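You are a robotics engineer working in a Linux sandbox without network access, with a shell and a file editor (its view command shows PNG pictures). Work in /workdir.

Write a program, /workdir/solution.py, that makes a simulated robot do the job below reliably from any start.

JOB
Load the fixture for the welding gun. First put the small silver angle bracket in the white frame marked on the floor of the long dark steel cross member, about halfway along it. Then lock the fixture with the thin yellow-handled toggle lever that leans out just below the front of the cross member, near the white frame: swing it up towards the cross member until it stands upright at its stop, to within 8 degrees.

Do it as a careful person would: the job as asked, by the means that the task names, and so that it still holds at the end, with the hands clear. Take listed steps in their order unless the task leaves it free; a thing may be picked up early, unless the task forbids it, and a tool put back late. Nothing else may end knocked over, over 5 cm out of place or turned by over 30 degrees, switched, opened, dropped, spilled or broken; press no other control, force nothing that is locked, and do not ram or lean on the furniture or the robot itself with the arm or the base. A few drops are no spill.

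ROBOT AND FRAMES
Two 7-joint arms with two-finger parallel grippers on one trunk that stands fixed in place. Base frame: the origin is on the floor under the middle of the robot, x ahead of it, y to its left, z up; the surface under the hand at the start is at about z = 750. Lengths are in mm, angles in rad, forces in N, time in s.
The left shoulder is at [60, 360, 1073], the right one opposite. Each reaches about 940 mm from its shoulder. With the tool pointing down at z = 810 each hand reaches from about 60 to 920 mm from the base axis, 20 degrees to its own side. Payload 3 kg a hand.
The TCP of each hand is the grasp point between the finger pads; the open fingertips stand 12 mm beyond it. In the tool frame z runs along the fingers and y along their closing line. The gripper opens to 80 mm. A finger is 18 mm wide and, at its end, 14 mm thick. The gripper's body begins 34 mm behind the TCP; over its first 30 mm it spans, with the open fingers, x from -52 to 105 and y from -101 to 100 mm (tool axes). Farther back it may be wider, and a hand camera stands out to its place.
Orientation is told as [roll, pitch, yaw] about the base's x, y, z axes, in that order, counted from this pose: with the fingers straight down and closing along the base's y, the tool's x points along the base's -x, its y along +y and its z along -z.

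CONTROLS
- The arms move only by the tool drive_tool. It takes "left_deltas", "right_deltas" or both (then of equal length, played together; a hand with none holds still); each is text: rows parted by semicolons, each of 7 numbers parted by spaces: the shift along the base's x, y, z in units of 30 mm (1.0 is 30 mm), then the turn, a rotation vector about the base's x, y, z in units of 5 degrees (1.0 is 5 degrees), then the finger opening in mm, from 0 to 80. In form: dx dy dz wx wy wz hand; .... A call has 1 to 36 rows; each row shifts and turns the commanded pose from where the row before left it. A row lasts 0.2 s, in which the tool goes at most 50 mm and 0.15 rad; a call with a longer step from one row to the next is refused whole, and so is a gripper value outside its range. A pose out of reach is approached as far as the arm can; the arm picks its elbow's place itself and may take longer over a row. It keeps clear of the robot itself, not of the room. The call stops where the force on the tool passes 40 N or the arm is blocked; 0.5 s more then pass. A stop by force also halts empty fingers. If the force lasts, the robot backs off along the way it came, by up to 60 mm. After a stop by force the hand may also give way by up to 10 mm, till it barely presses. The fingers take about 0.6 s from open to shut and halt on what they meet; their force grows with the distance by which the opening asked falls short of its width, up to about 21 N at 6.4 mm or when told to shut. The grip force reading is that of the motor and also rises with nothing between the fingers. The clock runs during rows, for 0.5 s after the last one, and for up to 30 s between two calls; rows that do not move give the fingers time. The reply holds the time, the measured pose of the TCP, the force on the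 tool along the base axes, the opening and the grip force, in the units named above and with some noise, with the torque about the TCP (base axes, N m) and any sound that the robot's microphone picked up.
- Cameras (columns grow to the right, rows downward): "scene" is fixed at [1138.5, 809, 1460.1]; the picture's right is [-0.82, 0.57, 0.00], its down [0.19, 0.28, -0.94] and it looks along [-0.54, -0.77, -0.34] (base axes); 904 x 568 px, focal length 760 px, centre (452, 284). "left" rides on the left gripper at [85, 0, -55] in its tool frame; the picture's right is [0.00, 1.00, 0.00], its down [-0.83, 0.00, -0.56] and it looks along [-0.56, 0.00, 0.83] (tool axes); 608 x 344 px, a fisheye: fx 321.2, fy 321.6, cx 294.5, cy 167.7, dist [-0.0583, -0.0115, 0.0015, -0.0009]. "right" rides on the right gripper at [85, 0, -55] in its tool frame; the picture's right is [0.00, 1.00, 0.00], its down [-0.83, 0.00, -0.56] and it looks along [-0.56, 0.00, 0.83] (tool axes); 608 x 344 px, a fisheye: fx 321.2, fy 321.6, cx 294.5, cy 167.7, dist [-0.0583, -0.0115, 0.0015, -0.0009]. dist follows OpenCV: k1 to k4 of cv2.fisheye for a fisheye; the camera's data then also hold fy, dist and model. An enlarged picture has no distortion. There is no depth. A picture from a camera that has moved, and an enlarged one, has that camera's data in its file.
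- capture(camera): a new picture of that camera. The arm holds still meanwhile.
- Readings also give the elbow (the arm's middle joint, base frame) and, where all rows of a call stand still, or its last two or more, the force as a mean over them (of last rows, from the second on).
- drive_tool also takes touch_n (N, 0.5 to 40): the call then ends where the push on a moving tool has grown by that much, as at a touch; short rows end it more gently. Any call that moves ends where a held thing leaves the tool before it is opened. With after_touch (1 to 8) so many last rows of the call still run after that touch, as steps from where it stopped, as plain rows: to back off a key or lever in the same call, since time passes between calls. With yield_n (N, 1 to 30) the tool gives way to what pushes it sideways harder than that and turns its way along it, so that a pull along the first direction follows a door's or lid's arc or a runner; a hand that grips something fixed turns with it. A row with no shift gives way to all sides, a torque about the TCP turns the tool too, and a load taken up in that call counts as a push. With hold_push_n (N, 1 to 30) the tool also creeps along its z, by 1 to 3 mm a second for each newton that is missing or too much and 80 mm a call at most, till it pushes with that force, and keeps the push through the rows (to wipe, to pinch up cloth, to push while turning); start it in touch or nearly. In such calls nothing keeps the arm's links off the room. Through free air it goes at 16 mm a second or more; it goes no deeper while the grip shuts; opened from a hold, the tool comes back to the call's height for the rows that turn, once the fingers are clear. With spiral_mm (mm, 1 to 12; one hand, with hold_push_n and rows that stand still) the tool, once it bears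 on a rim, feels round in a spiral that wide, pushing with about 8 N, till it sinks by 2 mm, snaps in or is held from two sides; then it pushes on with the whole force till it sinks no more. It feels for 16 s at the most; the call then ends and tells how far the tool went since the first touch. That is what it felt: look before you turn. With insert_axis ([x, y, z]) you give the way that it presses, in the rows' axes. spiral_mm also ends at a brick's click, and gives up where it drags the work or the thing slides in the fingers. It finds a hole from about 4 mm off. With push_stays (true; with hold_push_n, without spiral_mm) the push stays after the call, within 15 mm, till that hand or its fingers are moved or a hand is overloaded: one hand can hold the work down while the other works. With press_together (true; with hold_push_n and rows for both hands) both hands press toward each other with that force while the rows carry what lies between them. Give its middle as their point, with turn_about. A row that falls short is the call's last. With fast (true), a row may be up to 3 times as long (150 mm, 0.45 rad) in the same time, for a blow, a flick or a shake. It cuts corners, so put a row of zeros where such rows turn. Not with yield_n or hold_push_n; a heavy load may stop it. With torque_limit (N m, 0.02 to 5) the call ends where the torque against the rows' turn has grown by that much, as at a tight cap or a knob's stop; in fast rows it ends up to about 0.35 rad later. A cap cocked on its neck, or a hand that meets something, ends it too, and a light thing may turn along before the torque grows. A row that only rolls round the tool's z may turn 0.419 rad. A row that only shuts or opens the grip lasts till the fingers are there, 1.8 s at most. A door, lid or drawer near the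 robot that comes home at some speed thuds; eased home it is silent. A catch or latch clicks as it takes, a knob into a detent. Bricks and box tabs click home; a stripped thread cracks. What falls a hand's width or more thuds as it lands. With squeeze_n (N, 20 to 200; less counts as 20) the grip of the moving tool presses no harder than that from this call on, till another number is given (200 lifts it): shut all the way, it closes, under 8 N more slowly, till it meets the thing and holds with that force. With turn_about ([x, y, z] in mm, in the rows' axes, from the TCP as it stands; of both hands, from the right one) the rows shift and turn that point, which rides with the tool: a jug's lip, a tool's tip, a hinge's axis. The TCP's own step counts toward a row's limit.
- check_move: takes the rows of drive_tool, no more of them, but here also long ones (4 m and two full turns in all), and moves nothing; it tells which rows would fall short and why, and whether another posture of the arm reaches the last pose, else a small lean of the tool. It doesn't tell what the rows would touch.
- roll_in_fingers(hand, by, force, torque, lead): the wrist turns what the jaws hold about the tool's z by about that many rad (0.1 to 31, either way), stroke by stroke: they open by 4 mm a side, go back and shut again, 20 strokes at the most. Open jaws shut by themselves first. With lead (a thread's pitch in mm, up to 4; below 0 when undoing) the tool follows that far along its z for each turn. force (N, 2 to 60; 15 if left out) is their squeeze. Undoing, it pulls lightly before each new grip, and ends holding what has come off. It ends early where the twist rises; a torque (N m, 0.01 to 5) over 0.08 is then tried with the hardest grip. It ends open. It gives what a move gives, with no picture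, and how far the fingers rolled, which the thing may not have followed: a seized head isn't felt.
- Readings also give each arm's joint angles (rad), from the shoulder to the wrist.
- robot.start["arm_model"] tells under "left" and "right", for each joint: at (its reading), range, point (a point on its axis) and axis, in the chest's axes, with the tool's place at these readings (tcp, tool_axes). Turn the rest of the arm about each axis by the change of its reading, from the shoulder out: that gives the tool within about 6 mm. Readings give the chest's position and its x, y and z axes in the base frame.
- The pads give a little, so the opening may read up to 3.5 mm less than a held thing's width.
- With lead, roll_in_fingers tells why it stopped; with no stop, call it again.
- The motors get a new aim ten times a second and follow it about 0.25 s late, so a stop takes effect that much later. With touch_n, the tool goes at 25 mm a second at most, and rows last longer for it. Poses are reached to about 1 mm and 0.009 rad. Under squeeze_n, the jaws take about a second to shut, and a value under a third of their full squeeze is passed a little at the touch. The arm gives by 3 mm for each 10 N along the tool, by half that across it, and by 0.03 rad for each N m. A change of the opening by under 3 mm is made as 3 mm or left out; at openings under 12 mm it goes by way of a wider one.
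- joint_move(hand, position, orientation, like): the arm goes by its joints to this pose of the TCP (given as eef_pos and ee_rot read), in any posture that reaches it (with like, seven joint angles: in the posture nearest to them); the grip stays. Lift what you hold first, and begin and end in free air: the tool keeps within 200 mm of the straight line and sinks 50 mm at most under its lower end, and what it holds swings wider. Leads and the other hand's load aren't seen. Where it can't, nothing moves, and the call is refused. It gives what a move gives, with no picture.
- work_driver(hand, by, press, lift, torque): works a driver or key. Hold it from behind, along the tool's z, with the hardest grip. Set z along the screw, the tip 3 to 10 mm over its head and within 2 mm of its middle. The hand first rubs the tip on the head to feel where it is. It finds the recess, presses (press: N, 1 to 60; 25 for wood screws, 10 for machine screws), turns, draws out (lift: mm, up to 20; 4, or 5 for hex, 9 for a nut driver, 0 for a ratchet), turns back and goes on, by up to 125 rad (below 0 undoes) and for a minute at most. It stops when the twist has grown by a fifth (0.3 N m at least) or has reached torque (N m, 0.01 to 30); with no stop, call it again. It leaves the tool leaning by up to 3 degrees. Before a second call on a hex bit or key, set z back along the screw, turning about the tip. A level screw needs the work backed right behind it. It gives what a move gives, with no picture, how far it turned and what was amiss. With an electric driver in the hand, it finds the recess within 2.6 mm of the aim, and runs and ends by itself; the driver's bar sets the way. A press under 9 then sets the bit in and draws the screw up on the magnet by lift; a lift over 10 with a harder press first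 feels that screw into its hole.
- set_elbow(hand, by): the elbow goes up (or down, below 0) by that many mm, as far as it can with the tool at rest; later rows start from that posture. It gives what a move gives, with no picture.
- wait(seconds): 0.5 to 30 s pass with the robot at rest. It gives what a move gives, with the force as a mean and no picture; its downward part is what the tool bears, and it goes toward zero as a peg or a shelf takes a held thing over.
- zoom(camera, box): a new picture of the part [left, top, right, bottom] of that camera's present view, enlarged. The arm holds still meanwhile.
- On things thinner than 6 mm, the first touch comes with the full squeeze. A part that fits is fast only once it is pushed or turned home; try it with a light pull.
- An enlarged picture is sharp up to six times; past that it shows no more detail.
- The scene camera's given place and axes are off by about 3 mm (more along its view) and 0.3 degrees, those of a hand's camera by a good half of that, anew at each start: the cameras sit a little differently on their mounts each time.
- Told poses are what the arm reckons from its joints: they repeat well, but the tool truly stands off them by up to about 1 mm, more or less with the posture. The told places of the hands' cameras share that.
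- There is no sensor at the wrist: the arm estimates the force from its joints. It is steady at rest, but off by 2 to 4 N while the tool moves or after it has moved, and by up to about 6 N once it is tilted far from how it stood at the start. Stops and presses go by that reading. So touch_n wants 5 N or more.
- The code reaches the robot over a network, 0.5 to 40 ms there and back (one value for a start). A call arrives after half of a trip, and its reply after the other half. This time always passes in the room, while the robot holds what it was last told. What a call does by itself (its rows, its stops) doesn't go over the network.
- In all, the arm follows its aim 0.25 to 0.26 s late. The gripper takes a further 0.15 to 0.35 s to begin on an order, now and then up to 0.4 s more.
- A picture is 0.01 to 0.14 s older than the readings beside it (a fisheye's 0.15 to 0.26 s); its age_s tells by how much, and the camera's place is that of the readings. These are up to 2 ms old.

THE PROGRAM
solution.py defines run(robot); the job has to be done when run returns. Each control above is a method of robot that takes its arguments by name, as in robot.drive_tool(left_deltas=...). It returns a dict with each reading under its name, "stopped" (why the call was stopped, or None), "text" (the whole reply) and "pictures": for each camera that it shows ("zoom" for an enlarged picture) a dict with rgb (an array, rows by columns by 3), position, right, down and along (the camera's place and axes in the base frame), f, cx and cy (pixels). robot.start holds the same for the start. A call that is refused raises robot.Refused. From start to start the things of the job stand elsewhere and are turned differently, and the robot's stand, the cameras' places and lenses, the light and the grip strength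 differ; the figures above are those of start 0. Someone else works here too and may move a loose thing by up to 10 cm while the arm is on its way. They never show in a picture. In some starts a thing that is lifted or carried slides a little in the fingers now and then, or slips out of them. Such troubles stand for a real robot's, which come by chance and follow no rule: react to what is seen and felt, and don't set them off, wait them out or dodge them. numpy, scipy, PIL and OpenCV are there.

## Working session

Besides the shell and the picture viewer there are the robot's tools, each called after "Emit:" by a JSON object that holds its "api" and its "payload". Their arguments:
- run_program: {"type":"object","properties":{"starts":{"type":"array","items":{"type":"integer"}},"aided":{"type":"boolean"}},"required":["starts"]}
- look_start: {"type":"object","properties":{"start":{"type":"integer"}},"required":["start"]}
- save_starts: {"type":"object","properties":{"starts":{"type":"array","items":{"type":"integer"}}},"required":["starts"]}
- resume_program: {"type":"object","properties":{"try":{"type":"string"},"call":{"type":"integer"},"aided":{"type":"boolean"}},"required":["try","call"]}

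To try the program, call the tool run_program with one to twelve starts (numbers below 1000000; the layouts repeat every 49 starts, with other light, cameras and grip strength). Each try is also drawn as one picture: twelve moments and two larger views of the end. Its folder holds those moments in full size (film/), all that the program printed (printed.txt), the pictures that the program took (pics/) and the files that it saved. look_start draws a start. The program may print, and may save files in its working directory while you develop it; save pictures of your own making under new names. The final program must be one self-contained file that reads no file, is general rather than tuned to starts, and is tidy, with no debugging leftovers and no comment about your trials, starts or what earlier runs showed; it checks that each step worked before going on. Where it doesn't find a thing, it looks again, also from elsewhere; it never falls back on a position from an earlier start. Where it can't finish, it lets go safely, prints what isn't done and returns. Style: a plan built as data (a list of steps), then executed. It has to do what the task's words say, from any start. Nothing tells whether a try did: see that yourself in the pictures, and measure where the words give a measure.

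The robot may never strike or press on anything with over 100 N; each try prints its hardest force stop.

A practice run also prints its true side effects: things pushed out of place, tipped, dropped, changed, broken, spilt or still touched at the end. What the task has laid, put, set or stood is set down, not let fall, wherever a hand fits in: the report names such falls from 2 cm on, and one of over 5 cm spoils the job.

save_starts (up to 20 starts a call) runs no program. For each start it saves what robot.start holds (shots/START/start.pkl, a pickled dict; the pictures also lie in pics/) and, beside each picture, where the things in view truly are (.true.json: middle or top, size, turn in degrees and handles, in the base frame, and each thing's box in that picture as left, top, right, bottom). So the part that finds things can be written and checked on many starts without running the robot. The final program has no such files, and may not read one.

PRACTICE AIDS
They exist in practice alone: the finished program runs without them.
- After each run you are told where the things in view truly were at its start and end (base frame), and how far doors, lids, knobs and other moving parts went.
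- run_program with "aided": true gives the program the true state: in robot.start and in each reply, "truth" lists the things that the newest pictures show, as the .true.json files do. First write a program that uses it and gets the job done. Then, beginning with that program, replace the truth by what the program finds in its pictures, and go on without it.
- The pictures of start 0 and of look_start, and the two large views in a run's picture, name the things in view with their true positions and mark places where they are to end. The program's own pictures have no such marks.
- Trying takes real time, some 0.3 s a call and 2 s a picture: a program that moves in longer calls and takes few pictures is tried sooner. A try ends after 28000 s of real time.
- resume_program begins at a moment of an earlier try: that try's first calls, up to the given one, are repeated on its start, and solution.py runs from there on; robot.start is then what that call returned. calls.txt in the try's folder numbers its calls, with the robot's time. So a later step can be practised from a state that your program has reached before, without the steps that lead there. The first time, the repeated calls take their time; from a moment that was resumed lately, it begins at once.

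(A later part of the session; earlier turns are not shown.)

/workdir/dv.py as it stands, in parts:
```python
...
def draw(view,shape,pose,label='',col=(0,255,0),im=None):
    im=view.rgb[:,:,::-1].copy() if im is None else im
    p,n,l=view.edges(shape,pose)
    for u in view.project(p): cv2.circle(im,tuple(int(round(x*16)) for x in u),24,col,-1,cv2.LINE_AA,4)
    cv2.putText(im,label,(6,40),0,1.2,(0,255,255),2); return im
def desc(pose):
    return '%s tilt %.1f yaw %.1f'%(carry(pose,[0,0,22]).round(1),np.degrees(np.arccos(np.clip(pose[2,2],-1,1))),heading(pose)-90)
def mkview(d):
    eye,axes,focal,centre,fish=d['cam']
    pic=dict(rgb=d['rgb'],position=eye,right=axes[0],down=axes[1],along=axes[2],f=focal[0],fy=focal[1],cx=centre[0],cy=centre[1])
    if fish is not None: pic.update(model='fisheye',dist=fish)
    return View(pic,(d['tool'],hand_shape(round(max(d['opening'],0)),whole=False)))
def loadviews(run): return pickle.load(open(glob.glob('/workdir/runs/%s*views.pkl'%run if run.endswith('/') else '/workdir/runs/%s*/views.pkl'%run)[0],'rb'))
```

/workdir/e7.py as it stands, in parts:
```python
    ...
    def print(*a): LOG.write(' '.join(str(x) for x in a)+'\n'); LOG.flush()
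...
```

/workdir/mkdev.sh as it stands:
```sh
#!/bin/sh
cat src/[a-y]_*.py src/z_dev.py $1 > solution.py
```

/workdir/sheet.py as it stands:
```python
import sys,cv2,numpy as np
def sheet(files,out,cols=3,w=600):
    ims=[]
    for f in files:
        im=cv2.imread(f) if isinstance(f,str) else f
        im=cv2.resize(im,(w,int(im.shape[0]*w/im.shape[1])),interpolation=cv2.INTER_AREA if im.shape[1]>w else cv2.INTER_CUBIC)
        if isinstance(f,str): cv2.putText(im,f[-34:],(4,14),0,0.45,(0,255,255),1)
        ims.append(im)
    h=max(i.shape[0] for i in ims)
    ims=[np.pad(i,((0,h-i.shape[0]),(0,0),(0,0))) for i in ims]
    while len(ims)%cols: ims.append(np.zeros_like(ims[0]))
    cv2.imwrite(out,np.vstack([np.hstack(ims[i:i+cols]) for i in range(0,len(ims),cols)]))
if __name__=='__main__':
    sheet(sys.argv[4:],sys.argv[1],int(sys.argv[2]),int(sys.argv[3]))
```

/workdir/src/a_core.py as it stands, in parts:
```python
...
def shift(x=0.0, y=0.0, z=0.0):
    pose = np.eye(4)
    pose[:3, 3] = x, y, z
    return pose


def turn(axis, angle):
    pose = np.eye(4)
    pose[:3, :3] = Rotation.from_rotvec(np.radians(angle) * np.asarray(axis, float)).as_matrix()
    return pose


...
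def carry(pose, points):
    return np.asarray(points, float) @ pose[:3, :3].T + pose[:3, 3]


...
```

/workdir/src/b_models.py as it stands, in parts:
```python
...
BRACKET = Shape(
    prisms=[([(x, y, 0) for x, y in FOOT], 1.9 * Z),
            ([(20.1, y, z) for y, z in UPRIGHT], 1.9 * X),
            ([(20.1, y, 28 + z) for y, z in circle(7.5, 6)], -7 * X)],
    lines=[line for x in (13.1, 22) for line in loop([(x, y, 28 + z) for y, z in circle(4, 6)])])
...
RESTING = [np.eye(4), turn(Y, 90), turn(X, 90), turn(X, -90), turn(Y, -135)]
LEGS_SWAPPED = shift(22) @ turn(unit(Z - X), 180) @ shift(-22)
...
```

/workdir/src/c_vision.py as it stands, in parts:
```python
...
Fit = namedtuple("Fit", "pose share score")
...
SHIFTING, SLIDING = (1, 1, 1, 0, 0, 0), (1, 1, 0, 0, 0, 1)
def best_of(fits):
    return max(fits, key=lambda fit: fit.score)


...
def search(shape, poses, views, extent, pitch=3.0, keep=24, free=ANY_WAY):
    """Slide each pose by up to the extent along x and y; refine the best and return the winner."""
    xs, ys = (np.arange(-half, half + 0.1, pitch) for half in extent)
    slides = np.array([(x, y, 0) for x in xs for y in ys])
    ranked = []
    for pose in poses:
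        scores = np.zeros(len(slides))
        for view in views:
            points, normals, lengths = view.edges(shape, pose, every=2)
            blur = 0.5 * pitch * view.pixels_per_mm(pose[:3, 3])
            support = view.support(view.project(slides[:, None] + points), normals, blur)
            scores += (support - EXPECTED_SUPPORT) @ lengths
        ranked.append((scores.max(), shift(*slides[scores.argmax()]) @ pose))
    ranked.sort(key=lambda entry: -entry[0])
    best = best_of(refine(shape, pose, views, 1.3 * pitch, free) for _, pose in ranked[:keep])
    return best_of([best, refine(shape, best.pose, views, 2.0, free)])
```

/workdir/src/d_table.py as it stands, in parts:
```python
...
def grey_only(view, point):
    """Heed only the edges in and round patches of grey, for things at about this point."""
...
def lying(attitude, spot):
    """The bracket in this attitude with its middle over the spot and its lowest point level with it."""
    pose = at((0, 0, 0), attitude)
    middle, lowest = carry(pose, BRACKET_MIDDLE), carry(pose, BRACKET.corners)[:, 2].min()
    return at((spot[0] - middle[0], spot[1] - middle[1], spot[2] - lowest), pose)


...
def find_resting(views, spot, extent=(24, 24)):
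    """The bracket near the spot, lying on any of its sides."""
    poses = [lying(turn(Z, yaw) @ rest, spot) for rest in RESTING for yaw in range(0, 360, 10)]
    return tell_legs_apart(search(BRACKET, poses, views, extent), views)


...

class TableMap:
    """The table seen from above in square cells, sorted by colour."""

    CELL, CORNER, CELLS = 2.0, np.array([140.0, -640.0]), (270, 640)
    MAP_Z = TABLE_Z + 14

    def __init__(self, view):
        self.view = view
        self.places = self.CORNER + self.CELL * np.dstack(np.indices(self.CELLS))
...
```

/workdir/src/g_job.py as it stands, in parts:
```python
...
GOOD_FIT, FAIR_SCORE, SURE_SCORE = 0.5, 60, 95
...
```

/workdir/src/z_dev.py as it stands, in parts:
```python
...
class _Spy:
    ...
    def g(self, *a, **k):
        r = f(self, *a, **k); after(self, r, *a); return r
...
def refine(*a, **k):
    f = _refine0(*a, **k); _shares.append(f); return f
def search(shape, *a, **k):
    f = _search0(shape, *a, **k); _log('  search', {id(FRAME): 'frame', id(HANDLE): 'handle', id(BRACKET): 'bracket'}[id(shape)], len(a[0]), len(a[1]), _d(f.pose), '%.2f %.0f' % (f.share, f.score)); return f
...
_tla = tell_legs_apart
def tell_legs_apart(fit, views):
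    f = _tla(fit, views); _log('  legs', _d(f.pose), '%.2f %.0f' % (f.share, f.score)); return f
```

Emit:
{"api": "run_program", "payload": {"starts": [7,25,14,15,16,18], "aided": true}}

```text
start 7: the program ran to its end; ended at 581 s after 421 calls; force stops 0; side effects: none; picture: runs/027_start7/film.png
truly, at the start (base frame, mm): reinforcing bracket middle [251.0, 300.0, 775.0], turned -90.0 degrees; white frame in the cross member top [970.0, 420.0, 1043.0], turned -90.0 degrees; yellow toggle lever middle [779.0, 316.0, 992.0], turned to 60.0 degrees (shut 0.0, open 60.0)
truly, at the end (base frame, mm): reinforcing bracket middle [969.0, 420.0, 1065.0], turned -90.0 degrees; white frame in the cross member top [970.0, 420.0, 1043.0], turned -90.0 degrees; yellow toggle lever middle [826.0, 316.0, 993.0], turned to -0.1 degrees (shut 0.0, open 60.0); worn electrode cap middle [530.0, 265.0, 761.0], turned -90.0 degrees; steel cross member middle [970.0, 400.0, 1070.0], turned -90.0 degrees; worn electrode cap middle [550.0, 220.0, 761.0], turned -90.0 degrees
truly, parts that move: yellow toggle lever turns from 0 (shut) to 60 (open) degrees: 60 at the start, -0.1 to 60 on the way, -0.1 at the end; inner right clamp arm turns from -3 (shut) to 100 (open) degrees: -0.4 at the start, -0.4 to -0.4 on the way, -0.4 at the end; white jaw button slides from 0 (shut) to 4 (open) mm: -0 at the start, -0 to -0 on the way, -0 at the end; green weld button slides from 0 (shut) to 4 (open) mm: -0 at the start, -0 to -0 on the way, -0 at the end; clamp switch turns from 0 (shut) to 60 (open) degrees: 0 at the start, 0 to 0 on the way, 0 at the end; blue reset button slides from 0 (shut) to 4 (open) mm: -0 at the start, -0 to -0 on the way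, -0 at the end; weld switch turns from 0 (shut) to 60 (open) degrees: 0 at the start, 0 to 0 on the way, 0 at the end; zero count button slides from 0 (shut) to 4 (open) mm: -0 at the start, -0 to -0 on the way, -0 at the end
Could not pick up the bracket: the bracket is not where it was
Could not pick up the bracket: the bracket slipped in or out of the fingers
Could not pick up the bracket: the bracket slipped in or out of the fingers
Could not pick up the bracket: the bracket slipped in or out of the fingers
Could not pick up the bracket: the bracket slipped in or out of the fingers
Could not pick up the bracket: the bracket slipped in or out of the fingers
Could not pick up the bracket: the bracket slipped in or out of the fingers
Could not pick up the bracket: the bracket slipped in or out of the fingers
Could not pick up the bracket: the bracket slipped in or out of the fingers
The bracket is in the white frame and the lever is locked.

start 25: the program ran to its end; ended at 220 s after 148 calls; force stops 0; side effects: none; picture: runs/027_start25/film.png
truly, at the start (base frame, mm): reinforcing bracket middle [274.0, -300.0, 775.0], turned -90.0 degrees; white frame in the cross member top [970.0, -180.0, 1043.0], turned -90.0 degrees; yellow toggle lever middle [779.0, -284.0, 992.0], turned to 60.0 degrees (shut 0.0, open 60.0)
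truly, at the end (base frame, mm): reinforcing bracket middle [969.0, -180.0, 1065.0], turned -90.0 degrees; white frame in the cross member top [970.0, -180.0, 1043.0], turned -90.0 degrees; yellow toggle lever middle [826.0, -284.0, 993.0], turned to -0.1 degrees (shut 0.0, open 60.0); steel cross member middle [970.0, -200.0, 1070.0], turned -90.0 degrees
truly, parts that move: yellow toggle lever turns from 0 (shut) to 60 (open) degrees: 60 at the start, -0.1 to 60 on the way, -0.1 at the end; outer left clamp arm turns from -3 (shut) to 100 (open) degrees: -0.4 at the start, -0.4 to -0.4 on the way, -0.4 at the end; inner left clamp arm turns from -3 (shut) to 100 (open) degrees: -0.4 at the start, -0.4 to -0.4 on the way, -0.4 at the end; green weld button slides from 0 (shut) to 4 (open) mm: -0 at the start, -0 to -0 on the way, -0 at the end; white jaw button slides from 0 (shut) to 4 (open) mm: -0 at the start, -0 to -0 on the way, -0 at the end; inner right clamp arm turns from -3 (shut) to 100 (open) degrees: -0.4 at the start, -0.4 to -0.4 on the way, -0.4 at the end; upper electrode arm turns from -11 (shut) to 4 (open) degrees: 0 at the start, 0 to 0 on the way, 0 at the end
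Could not pick up the bracket: the bracket is not where it was
The bracket is in the white frame and the lever is locked.

start 14: the program ran to its end; ended at 112 s after 67 calls; force stops 0; side effects: none; picture: runs/027_start14/film.png
truly, at the start (base frame, mm): reinforcing bracket middle [320.0, -86.0, 775.0], turned -90.0 degrees; white frame in the cross member top [970.0, 220.0, 1043.0], turned -90.0 degrees; yellow toggle lever middle [779.0, 116.0, 992.0], turned to 60.0 degrees (shut 0.0, open 60.0)
truly, at the end (base frame, mm): reinforcing bracket middle [969.0, 220.0, 1065.0], turned -90.0 degrees; white frame in the cross member top [970.0, 220.0, 1043.0], turned -90.0 degrees; yellow toggle lever middle [826.0, 116.0, 993.0], turned to -0.1 degrees (shut 0.0, open 60.0); steel cross member middle [970.0, 200.0, 1070.0], turned -90.0 degrees; worn electrode cap middle [530.0, 65.0, 761.0], turned -90.0 degrees; wire brush middle [475.0, 384.0, 770.0], turned -86.0 degrees; worn electrode cap middle [550.0, 20.0, 761.0], turned -90.0 degrees
truly, parts that move: yellow toggle lever turns from 0 (shut) to 60 (open) degrees: 60 at the start, -0.1 to 60 on the way, -0.1 at the end; green weld button slides from 0 (shut) to 4 (open) mm: -0 at the start, -0 to -0 on the way, -0 at the end; white jaw button slides from 0 (shut) to 4 (open) mm: -0 at the start, -0 to -0 on the way, -0 at the end; inner left clamp arm turns from -3 (shut) to 100 (open) degrees: -0.4 at the start, -0.4 to -0.4 on the way, -0.4 at the end; clamp switch turns from 0 (shut) to 60 (open) degrees: 0 at the start, 0 to 0 on the way, 0 at the end; blue reset button slides from 0 (shut) to 4 (open) mm: -0 at the start, -0 to -0 on the way, -0 at the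 end; weld switch turns from 0 (shut) to 60 (open) degrees: 0 at the start, 0 to 0 on the way, 0 at the end; zero count button slides from 0 (shut) to 4 (open) mm: -0 at the start, -0 to -0 on the way, -0 at the end
The bracket is in the white frame and the lever is locked.

start 15: the program ran to its end; ended at 112 s after 67 calls; force stops 0; side effects: none; picture: runs/027_start15/film.png
truly, at the start (base frame, mm): reinforcing bracket middle [350.0, 150.0, 775.0], turned -90.0 degrees; white frame in the cross member top [970.0, 270.0, 1043.0], turned -90.0 degrees; yellow toggle lever middle [779.0, 166.0, 992.0], turned to 60.0 degrees (shut 0.0, open 60.0)
truly, at the end (base frame, mm): reinforcing bracket middle [970.0, 271.0, 1065.0], turned -90.0 degrees; white frame in the cross member top [970.0, 270.0, 1043.0], turned -90.0 degrees; yellow toggle lever middle [826.0, 166.0, 993.0], turned to -0.1 degrees (shut 0.0, open 60.0); steel cross member middle [970.0, 250.0, 1070.0], turned -90.0 degrees; worn electrode cap middle [530.0, 115.0, 761.0], turned -90.0 degrees; worn electrode cap middle [550.0, 70.0, 761.0], turned -90.0 degrees
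truly, parts that move: yellow toggle lever turns from 0 (shut) to 60 (open) degrees: 60 at the start, -0.1 to 60 on the way, -0.1 at the end; green weld button slides from 0 (shut) to 4 (open) mm: -0 at the start, -0 to -0 on the way, -0 at the end; inner left clamp arm turns from -3 (shut) to 100 (open) degrees: -0.4 at the start, -0.4 to -0.4 on the way, -0.4 at the end; upper electrode arm turns from -11 (shut) to 4 (open) degrees: 0 at the start, 0 to 0 on the way, 0 at the end; inner right clamp arm turns from -3 (shut) to 100 (open) degrees: -0.4 at the start, -0.4 to -0.4 on the way, -0.4 at the end; outer left clamp arm turns from -3 (shut) to 100 (open) degrees: -0.4 at the start, -0.4 to -0.4 on the way, -0.4 at the end
The bracket is in the white frame and the lever is locked.

start 16: the program ran to its end; ended at 112 s after 67 calls; force stops 0; side effects: none; picture: runs/027_start16/film.png
truly, at the start (base frame, mm): reinforcing bracket middle [320.0, 43.0, 775.0], turned -90.0 degrees; white frame in the cross member top [970.0, 270.0, 1043.0], turned -90.0 degrees; yellow toggle lever middle [779.0, 166.0, 992.0], turned to 60.0 degrees (shut 0.0, open 60.0)
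truly, at the end (base frame, mm): reinforcing bracket middle [969.0, 271.0, 1065.0], turned -90.0 degrees; white frame in the cross member top [970.0, 270.0, 1043.0], turned -90.0 degrees; yellow toggle lever middle [826.0, 166.0, 993.0], turned to -0.1 degrees (shut 0.0, open 60.0); steel cross member middle [970.0, 250.0, 1070.0], turned -90.0 degrees; worn electrode cap middle [530.0, 115.0, 761.0], turned -90.0 degrees; worn electrode cap middle [550.0, 70.0, 761.0], turned -90.0 degrees
truly, parts that move: yellow toggle lever turns from 0 (shut) to 60 (open) degrees: 60 at the start, -0.1 to 60 on the way, -0.1 at the end; clamp switch turns from 0 (shut) to 60 (open) degrees: 0 at the start, 0 to 0 on the way, 0 at the end; blue reset button slides from 0 (shut) to 4 (open) mm: -0 at the start, -0 to -0 on the way, -0 at the end; inner left clamp arm turns from -3 (shut) to 100 (open) degrees: -0.4 at the start, -0.4 to -0.4 on the way, -0.4 at the end; upper electrode arm turns from -11 (shut) to 4 (open) degrees: 0 at the start, 0 to 0 on the way, 0 at the end; inner right clamp arm turns from -3 (shut) to 100 (open) degrees: -0.4 at the start, -0.4 to -0.4 on the way, -0.4 at the end; outer left clamp arm turns from -3 (shut) to 100 (open) degrees: -0.4 at the start, -0.4 to -0.4 on the way, -0.4 at the end
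The bracket is in the white frame and the lever is locked.

start 18: the program ran to its end; ended at 392 s after 199 calls; force stops 0; side effects: none; picture: runs/027_start18/film.png
truly, at the start (base frame, mm): reinforcing bracket middle [354.0, 100.0, 775.0], turned -90.0 degrees; white frame in the cross member top [970.0, 220.0, 1043.0], turned -90.0 degrees; yellow toggle lever middle [779.0, 116.0, 992.0], turned to 60.0 degrees (shut 0.0, open 60.0)
truly, at the end (base frame, mm): reinforcing bracket middle [970.0, 219.0, 1065.0], turned -90.0 degrees; white frame in the cross member top [970.0, 220.0, 1043.0], turned -90.0 degrees; yellow toggle lever middle [826.0, 116.0, 993.0], turned to -0.1 degrees (shut 0.0, open 60.0); steel cross member middle [970.0, 200.0, 1070.0], turned -90.0 degrees; worn electrode cap middle [530.0, 65.0, 761.0], turned -90.0 degrees; worn electrode cap middle [550.0, 20.0, 761.0], turned -90.0 degrees
truly, parts that move: yellow toggle lever turns from 0 (shut) to 60 (open) degrees: 60 at the start, -0.1 to 60 on the way, -0.1 at the end; green weld button slides from 0 (shut) to 4 (open) mm: -0 at the start, -0 to -0 on the way, -0 at the end; white jaw button slides from 0 (shut) to 4 (open) mm: -0 at the start, -0 to -0 on the way, -0 at the end; inner left clamp arm turns from -3 (shut) to 100 (open) degrees: -0.4 at the start, -0.4 to -0.4 on the way, -0.4 at the end; upper electrode arm turns from -11 (shut) to 4 (open) degrees: 0 at the start, 0 to 0 on the way, 0 at the end; inner right clamp arm turns from -3 (shut) to 100 (open) degrees: -0.4 at the start, -0.4 to -0.4 on the way, -0.4 at the end; outer left clamp arm turns from -3 (shut) to 100 (open) degrees: -0.4 at the start, -0.4 to -0.4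 on the way, -0.4 at the end
Could not pick up the bracket: the bracket slipped in or out of the fingers
Could not pick up the bracket: the hand cannot get at the bracket
Could not pick up the bracket: the hand cannot get at the bracket
Could not pick up the bracket: the bracket is not where it was
Could not pick up the bracket: the bracket slipped in or out of the fingers
The bracket is in the white frame and the lever is locked.
```

```bash
cd /workdir && grep -v -E "check:|search" runs/027_start18/log.txt | cut -c1-200 | head -70; grep -c check: runs/027_start18/log.txt
```

```text
  18.6 == find_frame ok [ 968.8  217.7 1043.3] y0.2 0.82 [0.5, -0.7, 0.1, 2.4, -0.2, 1.1, -2.4] (26s real)
  25.4   legs [351.2, 97.2, 768.1] t0.2 y-89.7 0.72 120
  30.8   legs [352.1, 97.5, 774.4] t0.3 y-89.8 0.71 120
  30.8 found [352.1, 97.5, 774.4] t0.3 y-89.8 | true [354.0, 100.0, 775.0] t0 y-90.0
  30.8 route [369.0, 98.0, 791.0] lean[0.0, -45.0] spin180 -> [506.0, 176.0, 1180.0] lean[0.0, -42.0] spin180 2 3 cost 1.1
  41.9 track [352.9, 97.5, 772.7] t0.2 y-89.8 0.71 | true [354.0, 100.0, 775.0] t0 y-90.0
  47.3 track [353.1, 97.5, 773.9] t0.1 y-89.8 0.69 | true [354.0, 100.0, 775.0] t0 y-90.0
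  54.9   stop: stopped in row 6 (left hand): the held thing left the tool; the commanded pose is now the 
  54.9   move failed [495.0, 170.0, 916.0] lean[0.0, -42.0] spin180 aim [506.0, 176.0, 1180.0] lean[0.0, -42.0] spin180 [-0.244, 0.016, 0.602, 2.557, -2.066, 0.279, -0.792]
  56.8 == fetch_bracket the bracket slipped in or out of the fingers  last fit [353.1, 97.5, 773.9] t0.1 y-89.8 0.69 | true [354.0, 100.0, 775.0] t0 y-90.0 [-0.2, 0.0, 0.6, 2.6, -2.1, 0.3, -0.8] (55s 
  63.1 == put_aside ok  [0.5, -0.7, 0.1, 2.4, -0.2, 1.1, -2.4] (5s real)
  70.5   legs [430.1, 141.9, 766.7] t0.2 y-89.5 0.80 123
  75.6   legs [428.5, 141.7, 770.9] t4.5 y-89.9 0.58 71
  75.6   legs [429.0, 142.3, 728.5] t175.3 y90.3 0.70 81
  75.6 found [429.0, 142.3, 728.5] t175.3 y90.3 | true [432.0, 144.0, 772.0] t0 y-90.0
  75.6 == fetch_bracket the hand cannot get at the bracket  last fit [424.9, 141.8, 727.6] t85.0 y-90.8 0.61 | true [432.0, 144.0, 772.0] t0 y-90.0 [0.4, -0.7, -0.1, 2.9, -0.4, 0.5, -2.5] (46s real)
 106.7 == put_aside ok  [0.5, -0.7, 0.1, 2.4, -0.2, 1.1, -2.4] (17s real)
 113.3   legs [429.9, 142.2, 766.6] t0.2 y-89.5 0.83 132
 118.7   legs [428.4, 141.9, 772.4] t4.6 y-90.1 0.57 69
 118.7   legs [430.9, 142.0, 729.6] t178.8 y90.4 0.66 73
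 118.7 found [430.9, 142.0, 729.6] t178.8 y90.4 | true [432.0, 144.0, 772.0] t0 y-90.0
 118.7 == fetch_bracket the hand cannot get at the bracket  last fit [425.0, 142.2, 728.9] t85.2 y-91.1 0.58 | true [432.0, 144.0, 772.0] t0 y-90.0 [0.4, -0.7, -0.1, 2.9, -0.4, 0.6, -2.5] (39s real)
 146.8 == put_aside ok  [0.5, -0.7, 0.1, 2.4, -0.2, 1.1, -2.4] (15s real)
 153.4   legs [429.9, 142.2, 767.1] t0.2 y-89.5 0.81 125
 158.6   legs [428.5, 141.9, 772.1] t4.2 y-90.2 0.55 62
 158.6   legs [428.3, 141.8, 772.3] t5.0 y-89.9 0.59 75
 158.6 found [428.3, 141.8, 772.3] t5.0 y-89.9 | true [432.0, 144.0, 772.0] t0 y-90.0
 158.6 route [447.0, 142.0, 787.0] lean[0.0, -40.0] spin180 -> [506.0, 174.0, 1180.0] lean[0.0, -42.0] spin180 2 3 cost 0.8
 192.0 == fetch_bracket the bracket is not where it was  last fit [424.8, 143.2, 774.4] t7.5 y-88.6 0.15 | true [451.0, 62.0, 772.0] t0 y-90.0 [-0.5, 0.3, 1.0, 2.6, -2.2, 0.6, -0.7] (66s real)
 199.3 == put_aside ok  [0.6, -0.7, 0.1, 2.4, -0.2, 1.1, -2.4] (6s real)
 205.9   legs [449.2, 59.7, 766.4] t0.1 y-90.0 0.75 130
 212.9   legs [448.7, 60.2, 771.0] t0.5 y-90.2 0.76 139
 212.9 found [448.7, 60.2, 771.0] t0.5 y-90.2 | true [451.0, 62.0, 772.0] t0 y-90.0
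 212.9 route [470.0, 80.0, 773.0] lean[-0.0, -0.0] spin-90 -> [519.0, 194.0, 774.0] lean[0.0, -0.0] spin-90 2 4 cost 20.1
 238.3 track [451.9, 59.4, 770.8] t0.2 y-90.0 0.64 | true [451.0, 62.0, 772.0] t0 y-90.0
 244.0 track [451.8, 59.3, 771.1] t0.4 y-90.8 0.61 | true [451.0, 62.0, 772.0] t0 y-90.0
 255.1   stop: stopped in row 9 (left hand): the force on the tool changed by as much as was asked; the c
 257.4 let go [519.0, 194.0, 772.0] lean[-0.0, 0.0] spin-90 aim [519.0, 194.0, 774.0]
 268.2   legs [496.8, 175.4, 765.7] t0.1 y-89.6 0.74 138
 273.3   legs [496.7, 174.7, 770.4] t0.6 y-89.8 0.75 139
 273.3 found [496.7, 174.7, 770.4] t0.6 y-89.8 | true [498.0, 177.0, 772.0] t0 y-90.0
 273.3 route [514.0, 175.0, 787.0] lean[-0.0, -46.0] spin180 -> [506.0, 174.0, 1180.0] lean[0.0, -42.0] spin180 2 3 cost 1.1
 283.5 track [497.1, 174.5, 770.0] t0.2 y-89.6 0.80 | true [498.0, 177.0, 772.0] t0 y-90.0
 288.9 track [497.2, 174.5, 770.8] t0.1 y-89.7 0.69 | true [498.0, 177.0, 772.0] t0 y-90.0
 294.2   stop: stopped in row 6 (left hand): the held thing left the tool; the commanded pose is now the 
 294.2   move failed [514.0, 175.0, 842.0] lean[-0.0, -46.0] spin180 aim [514.0, 175.0, 842.0] lean[-0.0, -46.0] spin180 [-0.295, 0.304, 0.663, 2.499, -2.365, 0.548, -0.586]
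 296.1 == fetch_bracket the bracket slipped in or out of the fingers  last fit [497.2, 174.5, 770.8] t0.1 y-89.7 0.69 | true [498.0, 177.0, 772.0] t0 y-90.0 [-0.3, 0.3, 0.7, 2.5, -2.4, 0.6, -0.6] (123
 303.0 == put_aside ok  [0.5, -0.7, 0.1, 2.4, -0.2, 1.1, -2.4] (5s real)
 310.2   legs [491.5, 173.8, 764.0] t0.1 y-89.8 0.77 146
 315.1   legs [491.1, 172.8, 770.4] t0.5 y-89.9 0.77 146
 315.1 found [491.1, 172.8, 770.4] t0.5 y-89.9 | true [493.0, 175.0, 772.0] t0 y-90.0
 315.1 route [508.0, 173.0, 787.0] lean[0.0, -46.0] spin180 -> [506.0, 174.0, 1180.0] lean[0.0, -42.0] spin180 2 3 cost 1.1
 325.4 track [491.4, 172.3, 770.0] t0.2 y-89.8 0.80 | true [493.0, 175.0, 772.0] t0 y-90.0
 330.9 track [491.5, 172.3, 770.7] t0.1 y-89.8 0.70 | true [493.0, 175.0, 772.0] t0 y-90.0
 340.0 == fetch_bracket ok  [0.4, -0.5, 0.1, 2.6, -0.5, 0.5, -2.3] (42s real)
 344.9 held [895.4, 215.6, 1160.3] t9.5 y-91.3 0.58 | true [896.0, 218.0, 1162.0] t9 y-92.0 cost 5.0 th0 44.5 o 49.4
 344.9 == carry_to_frame ok [ 969.2  217.3 1042.8] y0.2 0.82 [0.1, 0.6, 0.1, 1.2, -0.5, 0.4, -2.6] (9s real)
 349.4 held [967.9, 216.9, 1085.6] t11.8 y-90.0 0.59 | true [968.0, 220.0, 1084.0] t10 y-90.0 cost 8.3 th0 42.8 o 49.4
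 351.5 held [966.1, 217.6, 1070.5] t9.3 y-89.6 0.73 | true [966.0, 220.0, 1072.0] t9 y-90.0 cost 5.0 th0 44.6 o 49.4
 356.8 let go [982.0, 219.0, 1084.0] lean[1.0, -55.0] spin182 aim [981.7, 219.5, 1086.8]
 356.8 == set_in_frame ok  [0.1, 1.1, 0.1, 0.6, -0.5, 0.5, -2.7] (14s real)
 358.7 == check_bracket ok  [0.1, 1.0, 0.1, 0.8, -0.5, 0.5, -2.7] (4s real)
 363.5 == find_lever ok  [0.7, 0.2, -0.2, 1.9, -1.2, 0.4, -1.6] (9s real)
 383.2 == swing_lever ok  [0.7, 0.3, -0.4, 1.9, -2.1, 0.3, -0.8] (13s real)
 386.9 lever [802.3 114.1 952.1] -0.1 | true ([804.0, 116.0, 952.0], -0.1)
 386.9 == check_lever ok  [0.8, 0.2, -0.3, 1.9, -1.2, 0.4, -1.6] (7s real)
 392.0 == clear_hands ok  [0.8, -0.4, -0.4, 2.4, -0.9, 0.5, -2.1] (3s real)
0
```

View /workdir/runs/027_start18/film.png

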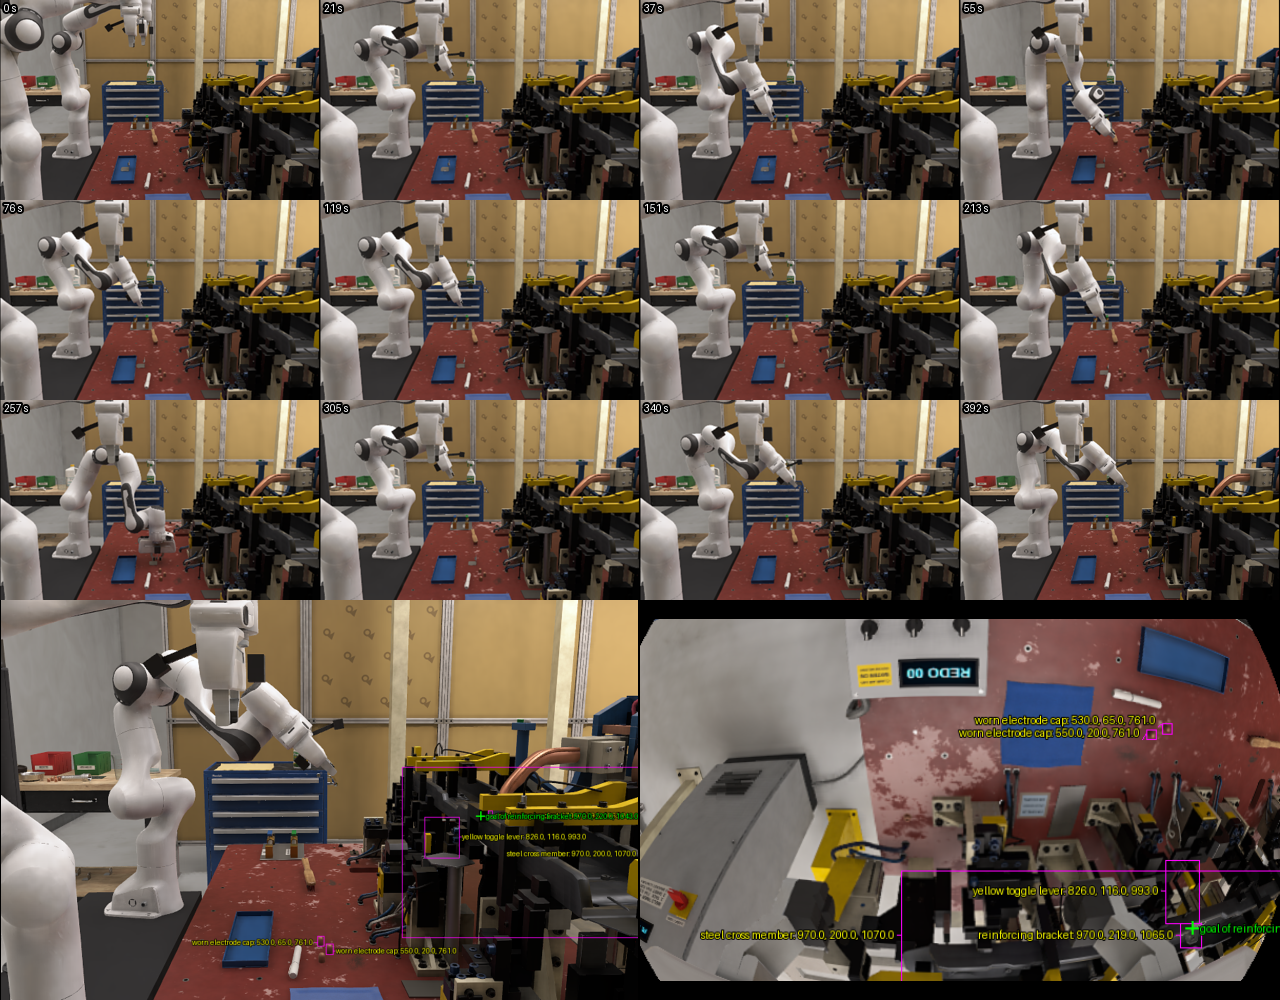

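```bash
cd /workdir && cat dv.py; python - <<'E'
from dv import *
V=loadviews('027_start18/')
for i,v in enumerate(V[:14]): print(i,v['t'],v['rgb'].shape,v['aim'])
E
```

```text
import glob,pickle,time,sys
_src=''.join(open(f).read() for f in sorted(glob.glob('/workdir/src/[a-y]_*.py')))
exec(compile(_src,'main','exec'))
from sheet import sheet
import lib
np.set_printoptions(precision=1,suppress=True,linewidth=160)
def draw(view,shape,pose,label='',col=(0,255,0),im=None):
    im=view.rgb[:,:,::-1].copy() if im is None else im
    p,n,l=view.edges(shape,pose)
    for u in view.project(p): cv2.circle(im,tuple(int(round(x*16)) for x in u),24,col,-1,cv2.LINE_AA,4)
    cv2.putText(im,label,(6,40),0,1.2,(0,255,255),2); return im
def desc(pose):
    return '%s tilt %.1f yaw %.1f'%(carry(pose,[0,0,22]).round(1),np.degrees(np.arccos(np.clip(pose[2,2],-1,1))),heading(pose)-90)
def mkview(d):
    eye,axes,focal,centre,fish=d['cam']
    pic=dict(rgb=d['rgb'],position=eye,right=axes[0],down=axes[1],along=axes[2],f=focal[0],fy=focal[1],cx=centre[0],cy=centre[1])
    if fish is not None: pic.update(model='fisheye',dist=fish)
    return View(pic,(d['tool'],hand_shape(round(max(d['opening'],0)),whole=False)))
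def loadviews(run): return pickle.load(open(glob.glob('/workdir/runs/%s*views.pkl'%run if run.endswith('/') else '/workdir/runs/%s*/views.pkl'%run)[0],'rb'))
0 11.4 (608, 608, 3) (array([ 960,  280, 1050]), 500)
1 11.4 (608, 608, 3) (array([ 968.4,  217.9, 1044.1]), 170)
2 25.4 (344, 608, 3) ()
3 25.4 (608, 608, 3) (array([354. , 100. , 766.5]), 130)
4 30.8 (608, 608, 3) (array([354. , 100. , 766.5]), 130)
5 41.9 (608, 608, 3) (array([360.1,  97.6, 766.5]), 110)
6 47.3 (608, 608, 3) (array([361. ,  97.5, 764.7]), 110)
7 70.5 (344, 608, 3) ()
8 70.5 (608, 608, 3) (array([432. , 142. , 766.5]), 130)
9 75.6 (608, 608, 3) (array([432. , 142. , 766.5]), 130)
10 113.3 (344, 608, 3) ()
11 113.3 (608, 608, 3) (array([432. , 144. , 766.5]), 130)
12 118.7 (608, 608, 3) (array([432. , 144. , 766.5]), 130)
13 153.4 (344, 608, 3) ()
```

```bash
cd /workdir && cat > t22.py <<'E'
from dv import *
V=loadviews('027_start18/')
spot=np.array([432,142,751.5])
vs=[grey_only(mkview(V[i]),spot) for i in (8,9)]
for v in vs: print(v.eye, v.axes[2])
true=lying(turn(Z,0),[432+8,144,750])
true=shift(432,144,750)
ims=[]
for v in vs:
    f=refine(BRACKET,true,[v],4,SHIFTING); print(desc(f.pose),f.share,f.score)
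    ims.append(v.rgb[:,:,::-1].copy())
    ims.append(draw(v,BRACKET,true,'true'))
f=refine(BRACKET,true,vs); print('joint',desc(f.pose),f.share,f.score); g=tell_legs_apart(f,vs); print(desc(g.pose),g.share,g.score)
f=find_resting(vs,spot);print('rest',desc(f.pose),f.share,f.score)
for v in vs: ims.append(draw(v,BRACKET,f.pose,'rest'))
cv2.imwrite('v/a.png',np.vstack([np.hstack(ims[:2]+ims[4:5]),np.hstack(ims[2:4]+ims[5:6])])[::1,::1])
E
python t22.py; python -c "
import cv2;i=cv2.imread('/workdir/v/a.png');cv2.imwrite('/workdir/v/a.png',cv2.resize(i,None,fx=.7,fy=.7))"
```

```text
[ 442.6  130.3 1318. ] [-0.1 -0.  -1. ]
[ 483.8  251.4 1147.2] [-0.1 -0.  -1. ]
[430.1 142.  766.6] tilt 0.0 yaw -90.0 0.796327081063416 123.85768004708747
[430.2 140.8 767.9] tilt 0.0 yaw -90.0 0.7147715499263189 128.5399905341624
joint [428.5 141.7 771. ] tilt 4.4 yaw -90.0 0.552200663087273 63.24320008622456
[428.5 141.7 771. ] tilt 4.4 yaw -90.0 0.5707310067062682 68.60578386478184
rest [428.5 141.7 770.9] tilt 4.5 yaw -89.9 0.5777498644454745 70.67956864455218
```

View /workdir/v/a.png

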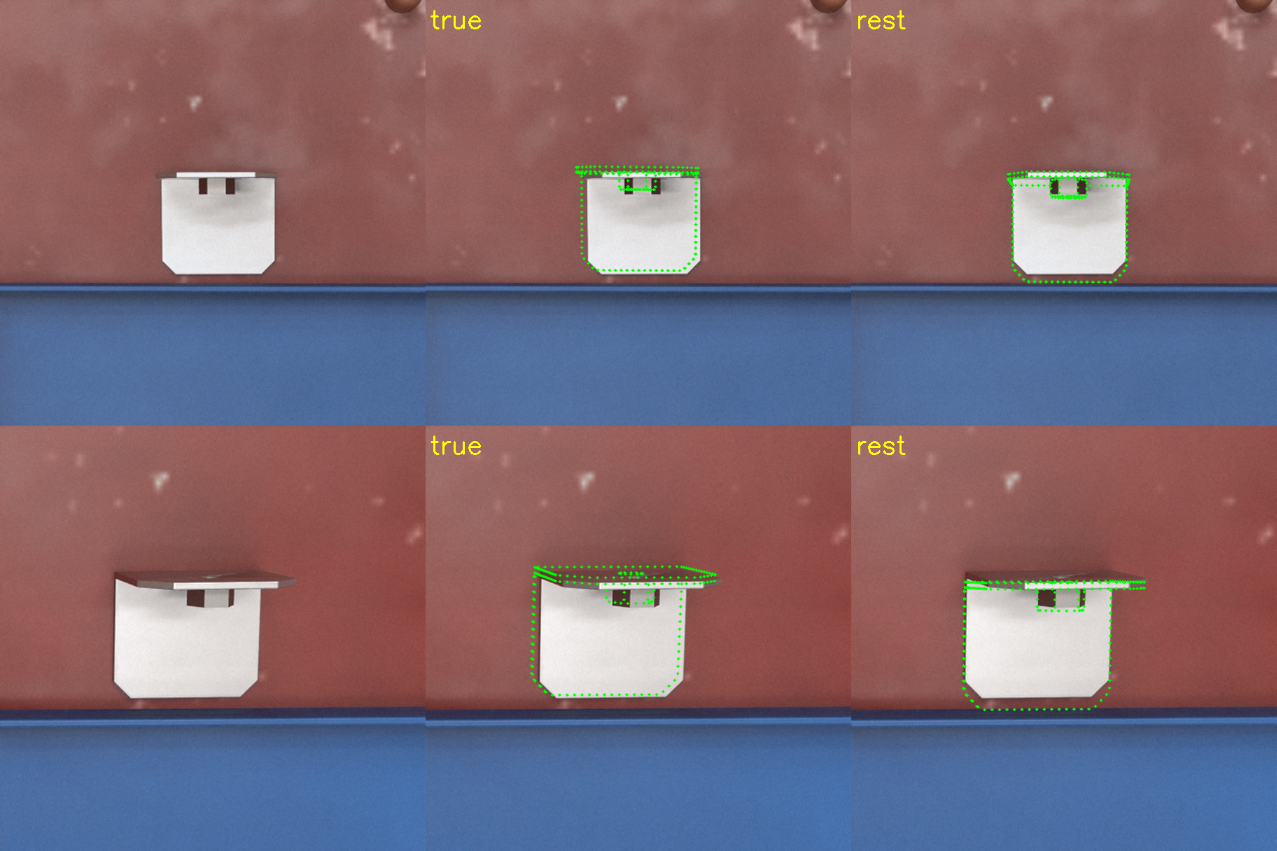

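```bash
cd /workdir && for f in t19 t20 t21; do echo "## $f"; cat $f.py; done; ls runs | tr '\n' ' '; ls runs/*/views.pkl | wc -l
```

```text
## t19
from dv import *
rows=[]
for run,t0,t1 in (('023_start4',85,101),('023_start17',250,268),('023_start36',195,211)):
    D=[d for d in loadviews(run) if t0<=d['t']<=t1]
    full=[d for d in D if not d['aim']][-1]; Z_=[d for d in D if d['aim']]
    t=full['truth']['reinforcing bracket']; v=mkview(full); im=v.rgb[:,:,::-1].copy()
    for k,d in enumerate(Z_):
        u=v.project(d['aim'][0]).astype(int); cv2.putText(im,str(k),(int(u[0])+8,int(u[1])),0,0.5,(0,255,255),1); cv2.circle(im,tuple(map(int,u)),2,(0,255,255),-1)
    print(run,t['centre'],[d['aim'][0].round().tolist() for d in Z_])
    rows.append(np.hstack([im,cv2.resize(Z_[0]['rgb'][:,:,::-1],(344,344)),cv2.resize(Z_[-1]['rgb'][:,:,::-1],(344,344))]))
cv2.imwrite('v/a.png',np.vstack(rows))
## t20
from dv import *
from multiprocessing import Pool
cv2.setNumThreads(1)
J=[]
for r in sorted(glob.glob('runs/%s_*'%sys.argv[1])):
    seen=set()
    for i,d in enumerate(loadviews(r[5:]+'/')):
        if len(d['aim'])>1 and d['aim'][1]==130 and d['tool'][2,3]>1200:
            k=tuple((d['aim'][0]/10).round())
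            if k not in seen: seen.add(k); J.append((r[-7:],i,d))
def f(j):
    r,i,d=j; spot=d['aim'][0]-15*Z; t=d['truth'].get('reinforcing bracket')
    near=t and np.linalg.norm(np.array(t['centre'][:2])-spot[:2])<25
    a=find_resting([mkview(d)],spot); v=grey_only(mkview(d),spot); b=find_resting([v],spot)
    o='%s %d %s plain %.2f/%.0f grey %.2f/%.0f'%(r,i,'B t%d'%t['tilt'] if near else '-',a.share,a.score,b.share,b.score)
    if near: o+=' err %.0f dt %.0f'%(np.linalg.norm((carry(b.pose,[0,0,22])-t['centre'])[:2]),np.degrees(np.arccos(b.pose[2,2]))-t['tilt'])
    if b.score<120:
        t0=time.time(); c=find_leaning([v],spot); o+=' | lean %.2f/%.0f %s %.0fs'%(c.share,c.score,desc(c.pose) if near else '',time.time()-t0)
    return o
with Pool(4) as p:
    for o in p.map(f,J): print(o)
## t21
from dv import *
for r in sorted(glob.glob('runs/019_*')+glob.glob('runs/02[02]_*')):
    D=loadviews(r[5:]+'/'); out=[]; last=None
    def rel(d):
        t=d['truth']['reinforcing bracket']; P=shift(*t['centre'])@turn(Z,t['yaw']+90)@turn(Y,-t['tilt'])@shift(z=-22)
        H=inverse(d['tool'])@P; c=carry(H,[21,0,34.5]); return '(%.1f,%.1f,th%.0f,o%.1f)'%(c[0],c[2],np.degrees(np.arctan2(H[2,0],-H[2,2])),d['opening'])
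    for d in D:
        if len(d['aim'])>1 and d['aim'][1]==110: last=d
        if len(d['aim'])>1 and d['aim'][1]==100:
            if last: out.append(rel(last)+' ->'); last=None
            out.append(rel(d))
    print(r[5:],' '.join(out[:2]+out[3:]))
002_start1 005_start0 006_start0 007_start0 008_start0 009_start0 010_start17 010_start2 010_start23 010_start3 010_start36 010_start8 011_start1 011_start10 011_start11 011_start12 011_start13 011_start17 011_start26 011_start36 011_start4 011_start5 011_start6 011_start9 012_start12 012_start9 013_start1 014_start1 015_start1 016_start1 017_start1 018_start0 019_start0 019_start2 020_start17 020_start23 020_start25 020_start26 020_start5 020_start7 021_start7 022_start1 022_start3 022_start36 022_start37 022_start4 022_start7 023_start0 023_start17 023_start23 023_start25 023_start36 023_start4 024_start17 024_start36 024_start4 024_start9 025_start4 025_start5 026_start17 026_start26 026_start36 026_start4 027_start14 027_start15 027_start16 027_start18 027_start25 027_start7 37
```

```bash
cd /workdir && python - <<'E'
import re
p='src/c_vision.py'; s=open(p).read()
old=s[s.index("    ranked.sort(key=lambda entry: -entry[0])"):]
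new='''    ranked = [pose for _, pose in sorted(ranked, key=lambda entry: -entry[0])]
    # A wide reach pulls in a rough guess; a short one keeps a good guess off the edges of things close by.
    best = best_of([*(refine(shape, pose, views, 1.3 * pitch, free) for pose in ranked[:keep]),
                    *(refine(shape, pose, views, 0.5 * pitch, free) for pose in ranked[:keep // 3])])
    return best_of([best, refine(shape, best.pose, views, 2.0, free)])
'''
open(p,'w').write(s.replace(old,new))
p='src/d_table.py'; s=open(p).read()
a=s.index("def tell_legs_apart"); b=s.index("class TableMap")
new='''def tell_legs_apart(fit, views, floor):
    """The better of the fit and its look-alike, rated view by view, as views disagree a little.

    A pose that reaches well below the floor is a mirror image, and counts for nothing.
    """
    fits = []
    for pose in (fit.pose, refine(BRACKET, fit.pose @ LEGS_SWAPPED, views, 2.0).pose):
        _, shares, scores = zip(*(refine(BRACKET, pose, [view], 1.5, SHIFTING) for view in views))
        sunk = carry(pose, BRACKET.corners)[:, 2].min() < floor - 20
        fits.append(Fit(pose, 0.0, 0.0) if sunk else Fit(pose, np.mean(shares), np.mean(scores)))
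    return best_of(fits)


def find_resting(views, spot, extent=(24, 24)):
    """The bracket near the spot, lying on any of its sides."""
    poses = [lying(turn(Z, yaw) @ rest, spot) for rest in RESTING for yaw in range(0, 360, 10)]
    return tell_legs_apart(search(BRACKET, poses, views, extent), views, spot[2])


def find_leaning(views, spot):
    """The bracket near the spot in any attitude, as when it is propped up on something."""
    tilts = np.degrees(np.arccos(np.linspace(-0.8, 0.995, 130)))
    leans = [turn(Y, tilt) @ turn(Z, 137.508 * i) for i, tilt in enumerate(tilts)]
    poses = [lying(turn(Z, yaw) @ lean, spot) for lean in leans for yaw in range(0, 360, 18)]
    return tell_legs_apart(search(BRACKET, poses, views, (16, 16), 4.0, keep=60), views, spot[2])


'''
open(p,'w').write(s[:a]+new+s[b:])
p='src/z_dev.py'; s=open(p).read()
s=s.replace("def tell_legs_apart(fit, views):\n    f = _tla(fit, views);","def tell_legs_apart(fit, views, floor):\n    f = _tla(fit, views, floor);")
open(p,'w').write(s)
E
cat > t23.py <<'E'
from dv import *
from multiprocessing import Pool
cv2.setNumThreads(1)
J=[]
for r in sorted(glob.glob('runs/02[0-9]_*')):
    try: D=loadviews(r[5:]+'/')
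    except Exception: continue
    for i,d in enumerate(D):
        if len(d['aim'])>1 and d['aim'][1]==130 and d['tool'][2,3]<1200:
            k=[j for j in range(i) if len(D[j]['aim'])>1 and D[j]['aim'][1]==130 and np.allclose(D[j]['aim'][0],d['aim'][0]) and D[j]['tool'][2,3]>1200]
            if k: J.append((r[5:],i,D[k[-1]],d))
print(len(J))
def f(j):
    r,i,d0,d=j; spot=d['aim'][0]-15*Z; t=d['truth'].get('reinforcing bracket')
    near=t and np.linalg.norm(np.array(t['centre'][:2])-spot[:2])<35
    vs=[grey_only(mkview(x),spot) for x in (d0,d)]
    t0=time.time(); b=find_resting(vs,spot); lean=''
    if b.score<SURE_SCORE:
        lean='L(%.0f)'%b.score; b=best_of([b,find_leaning(vs,spot)])
    o='%s %d %s %.2f/%.0f %s'%(r,i,'B t%d'%t['tilt'] if near else '-',b.share,b.score,lean)
    if near:
        e=np.linalg.norm((carry(b.pose,[0,0,22])-t['centre'])); dt=np.degrees(np.arccos(b.pose[2,2]))-t['tilt']
        o+=' err %.0f dt %.0f %s'%(e,dt,'BAD' if e>6 or abs(dt)>3 else '')
    return o+' %.0fs'%(time.time()-t0)
with Pool(2) as p:
    for o in p.imap(f,J): print(o,flush=True)
E
OMP_NUM_THREADS=1 OPENBLAS_NUM_THREADS=1 timeout 570 python t23.py > v/reg.txt; wc -l v/reg.txt; head -1 v/reg.txt; grep -E "BAD|L\(| - " v/reg.txt
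```

```text
155 v/reg.txt
256
023_start17 31 - 0.30/-17 L(-18) 36s
023_start23 13 B t90 0.74/148  err 8 dt 1 BAD 8s
023_start23 17 B t90 0.73/145  err 7 dt 1 BAD 9s
023_start23 21 B t90 0.75/150  err 8 dt 1 BAD 8s
023_start23 25 B t90 0.73/146  err 7 dt 1 BAD 8s
023_start23 28 B t90 0.74/148  err 8 dt 1 BAD 7s
023_start23 32 B t90 0.74/147  err 8 dt 1 BAD 9s
023_start23 37 B t0 0.81/154  err 8 dt 0 BAD 8s
023_start23 42 B t90 0.74/136  err 7 dt 1 BAD 7s
023_start23 47 B t0 0.79/148  err 7 dt 0 BAD 8s
023_start23 52 B t90 0.76/139  err 7 dt 1 BAD 8s
023_start23 57 B t0 0.80/153  err 7 dt 0 BAD 8s
023_start23 62 B t90 0.73/131  err 7 dt 1 BAD 8s
023_start23 67 B t0 0.64/100 L(94) err 10 dt 7 BAD 29s
023_start23 72 B t90 0.63/105  err 9 dt 1 BAD 6s
023_start23 77 B t0 0.71/121 L(86) err 6 dt 1 BAD 26s
023_start23 82 B t90 0.64/108  err 11 dt 0 BAD 6s
023_start23 87 B t0 0.80/154  err 10 dt 0 BAD 6s
023_start23 92 B t90 0.75/138  err 7 dt 1 BAD 5s
023_start23 97 B t0 0.82/160  err 8 dt 0 BAD 6s
023_start36 12 B t90 0.58/92 L(38) err 3 dt -0  26s
023_start36 25 - 0.31/-10 L(-14) 27s
023_start4 14 - 0.30/-15 L(-17) 30s
```

```bash
cd /workdir && sed -i "s/runs\/02\[0-9\]_\*/runs\/02[67]_*/" t23.py && OMP_NUM_THREADS=1 OPENBLAS_NUM_THREADS=1 timeout 575 python t23.py > v/reg2.txt; wc -l v/reg2.txt; head -1 v/reg2.txt; grep -E "BAD|L\(| - |start18" v/reg2.txt; cat v/reg.txt v/reg2.txt | grep " B " | grep -oE "/[0-9]+" | tr -d / | sort -n | awk '{a[NR]=$1} END{print a[1],a[2],a[3],a[int(NR*.05)],a[int(NR/2)],a[NR]}'
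```

```text
117 v/reg2.txt
116
026_start17 76 - 0.63/105  5s
026_start26 12 B t90 0.58/87 L(87) err 5 dt 1  28s
026_start26 22 B t90 0.64/87 L(87) err 5 dt -0  26s
026_start26 28 - 0.72/128  6s
026_start26 36 - 0.71/126  6s
026_start26 62 - 0.62/86 L(86) 29s
026_start36 34 B t132 0.61/82 L(82) err 1 dt 6 BAD 26s
026_start4 12 - 0.82/146  5s
026_start4 20 - 0.65/99  6s
026_start4 61 B t25 0.72/148 L(37) err 1 dt -1  14s
026_start4 76 B t0 0.65/107 L(89) err 4 dt 3 BAD 15s
026_start4 129 B t90 0.57/82 L(80) err 1 dt 2  15s
027_start18 4 B t0 0.71/120  err 3 dt 0  3s
027_start18 9 B t0 0.77/131  err 3 dt 0  3s
027_start18 12 B t0 0.79/135  err 3 dt 0  3s
027_start18 15 B t0 0.78/132  err 3 dt 0  3s
027_start18 19 B t0 0.76/139  err 3 dt 0  3s
027_start18 24 B t0 0.75/139  err 3 dt 1  3s
027_start18 29 B t0 0.77/146  err 3 dt 1  3s
82 82 87 102 131 160
```

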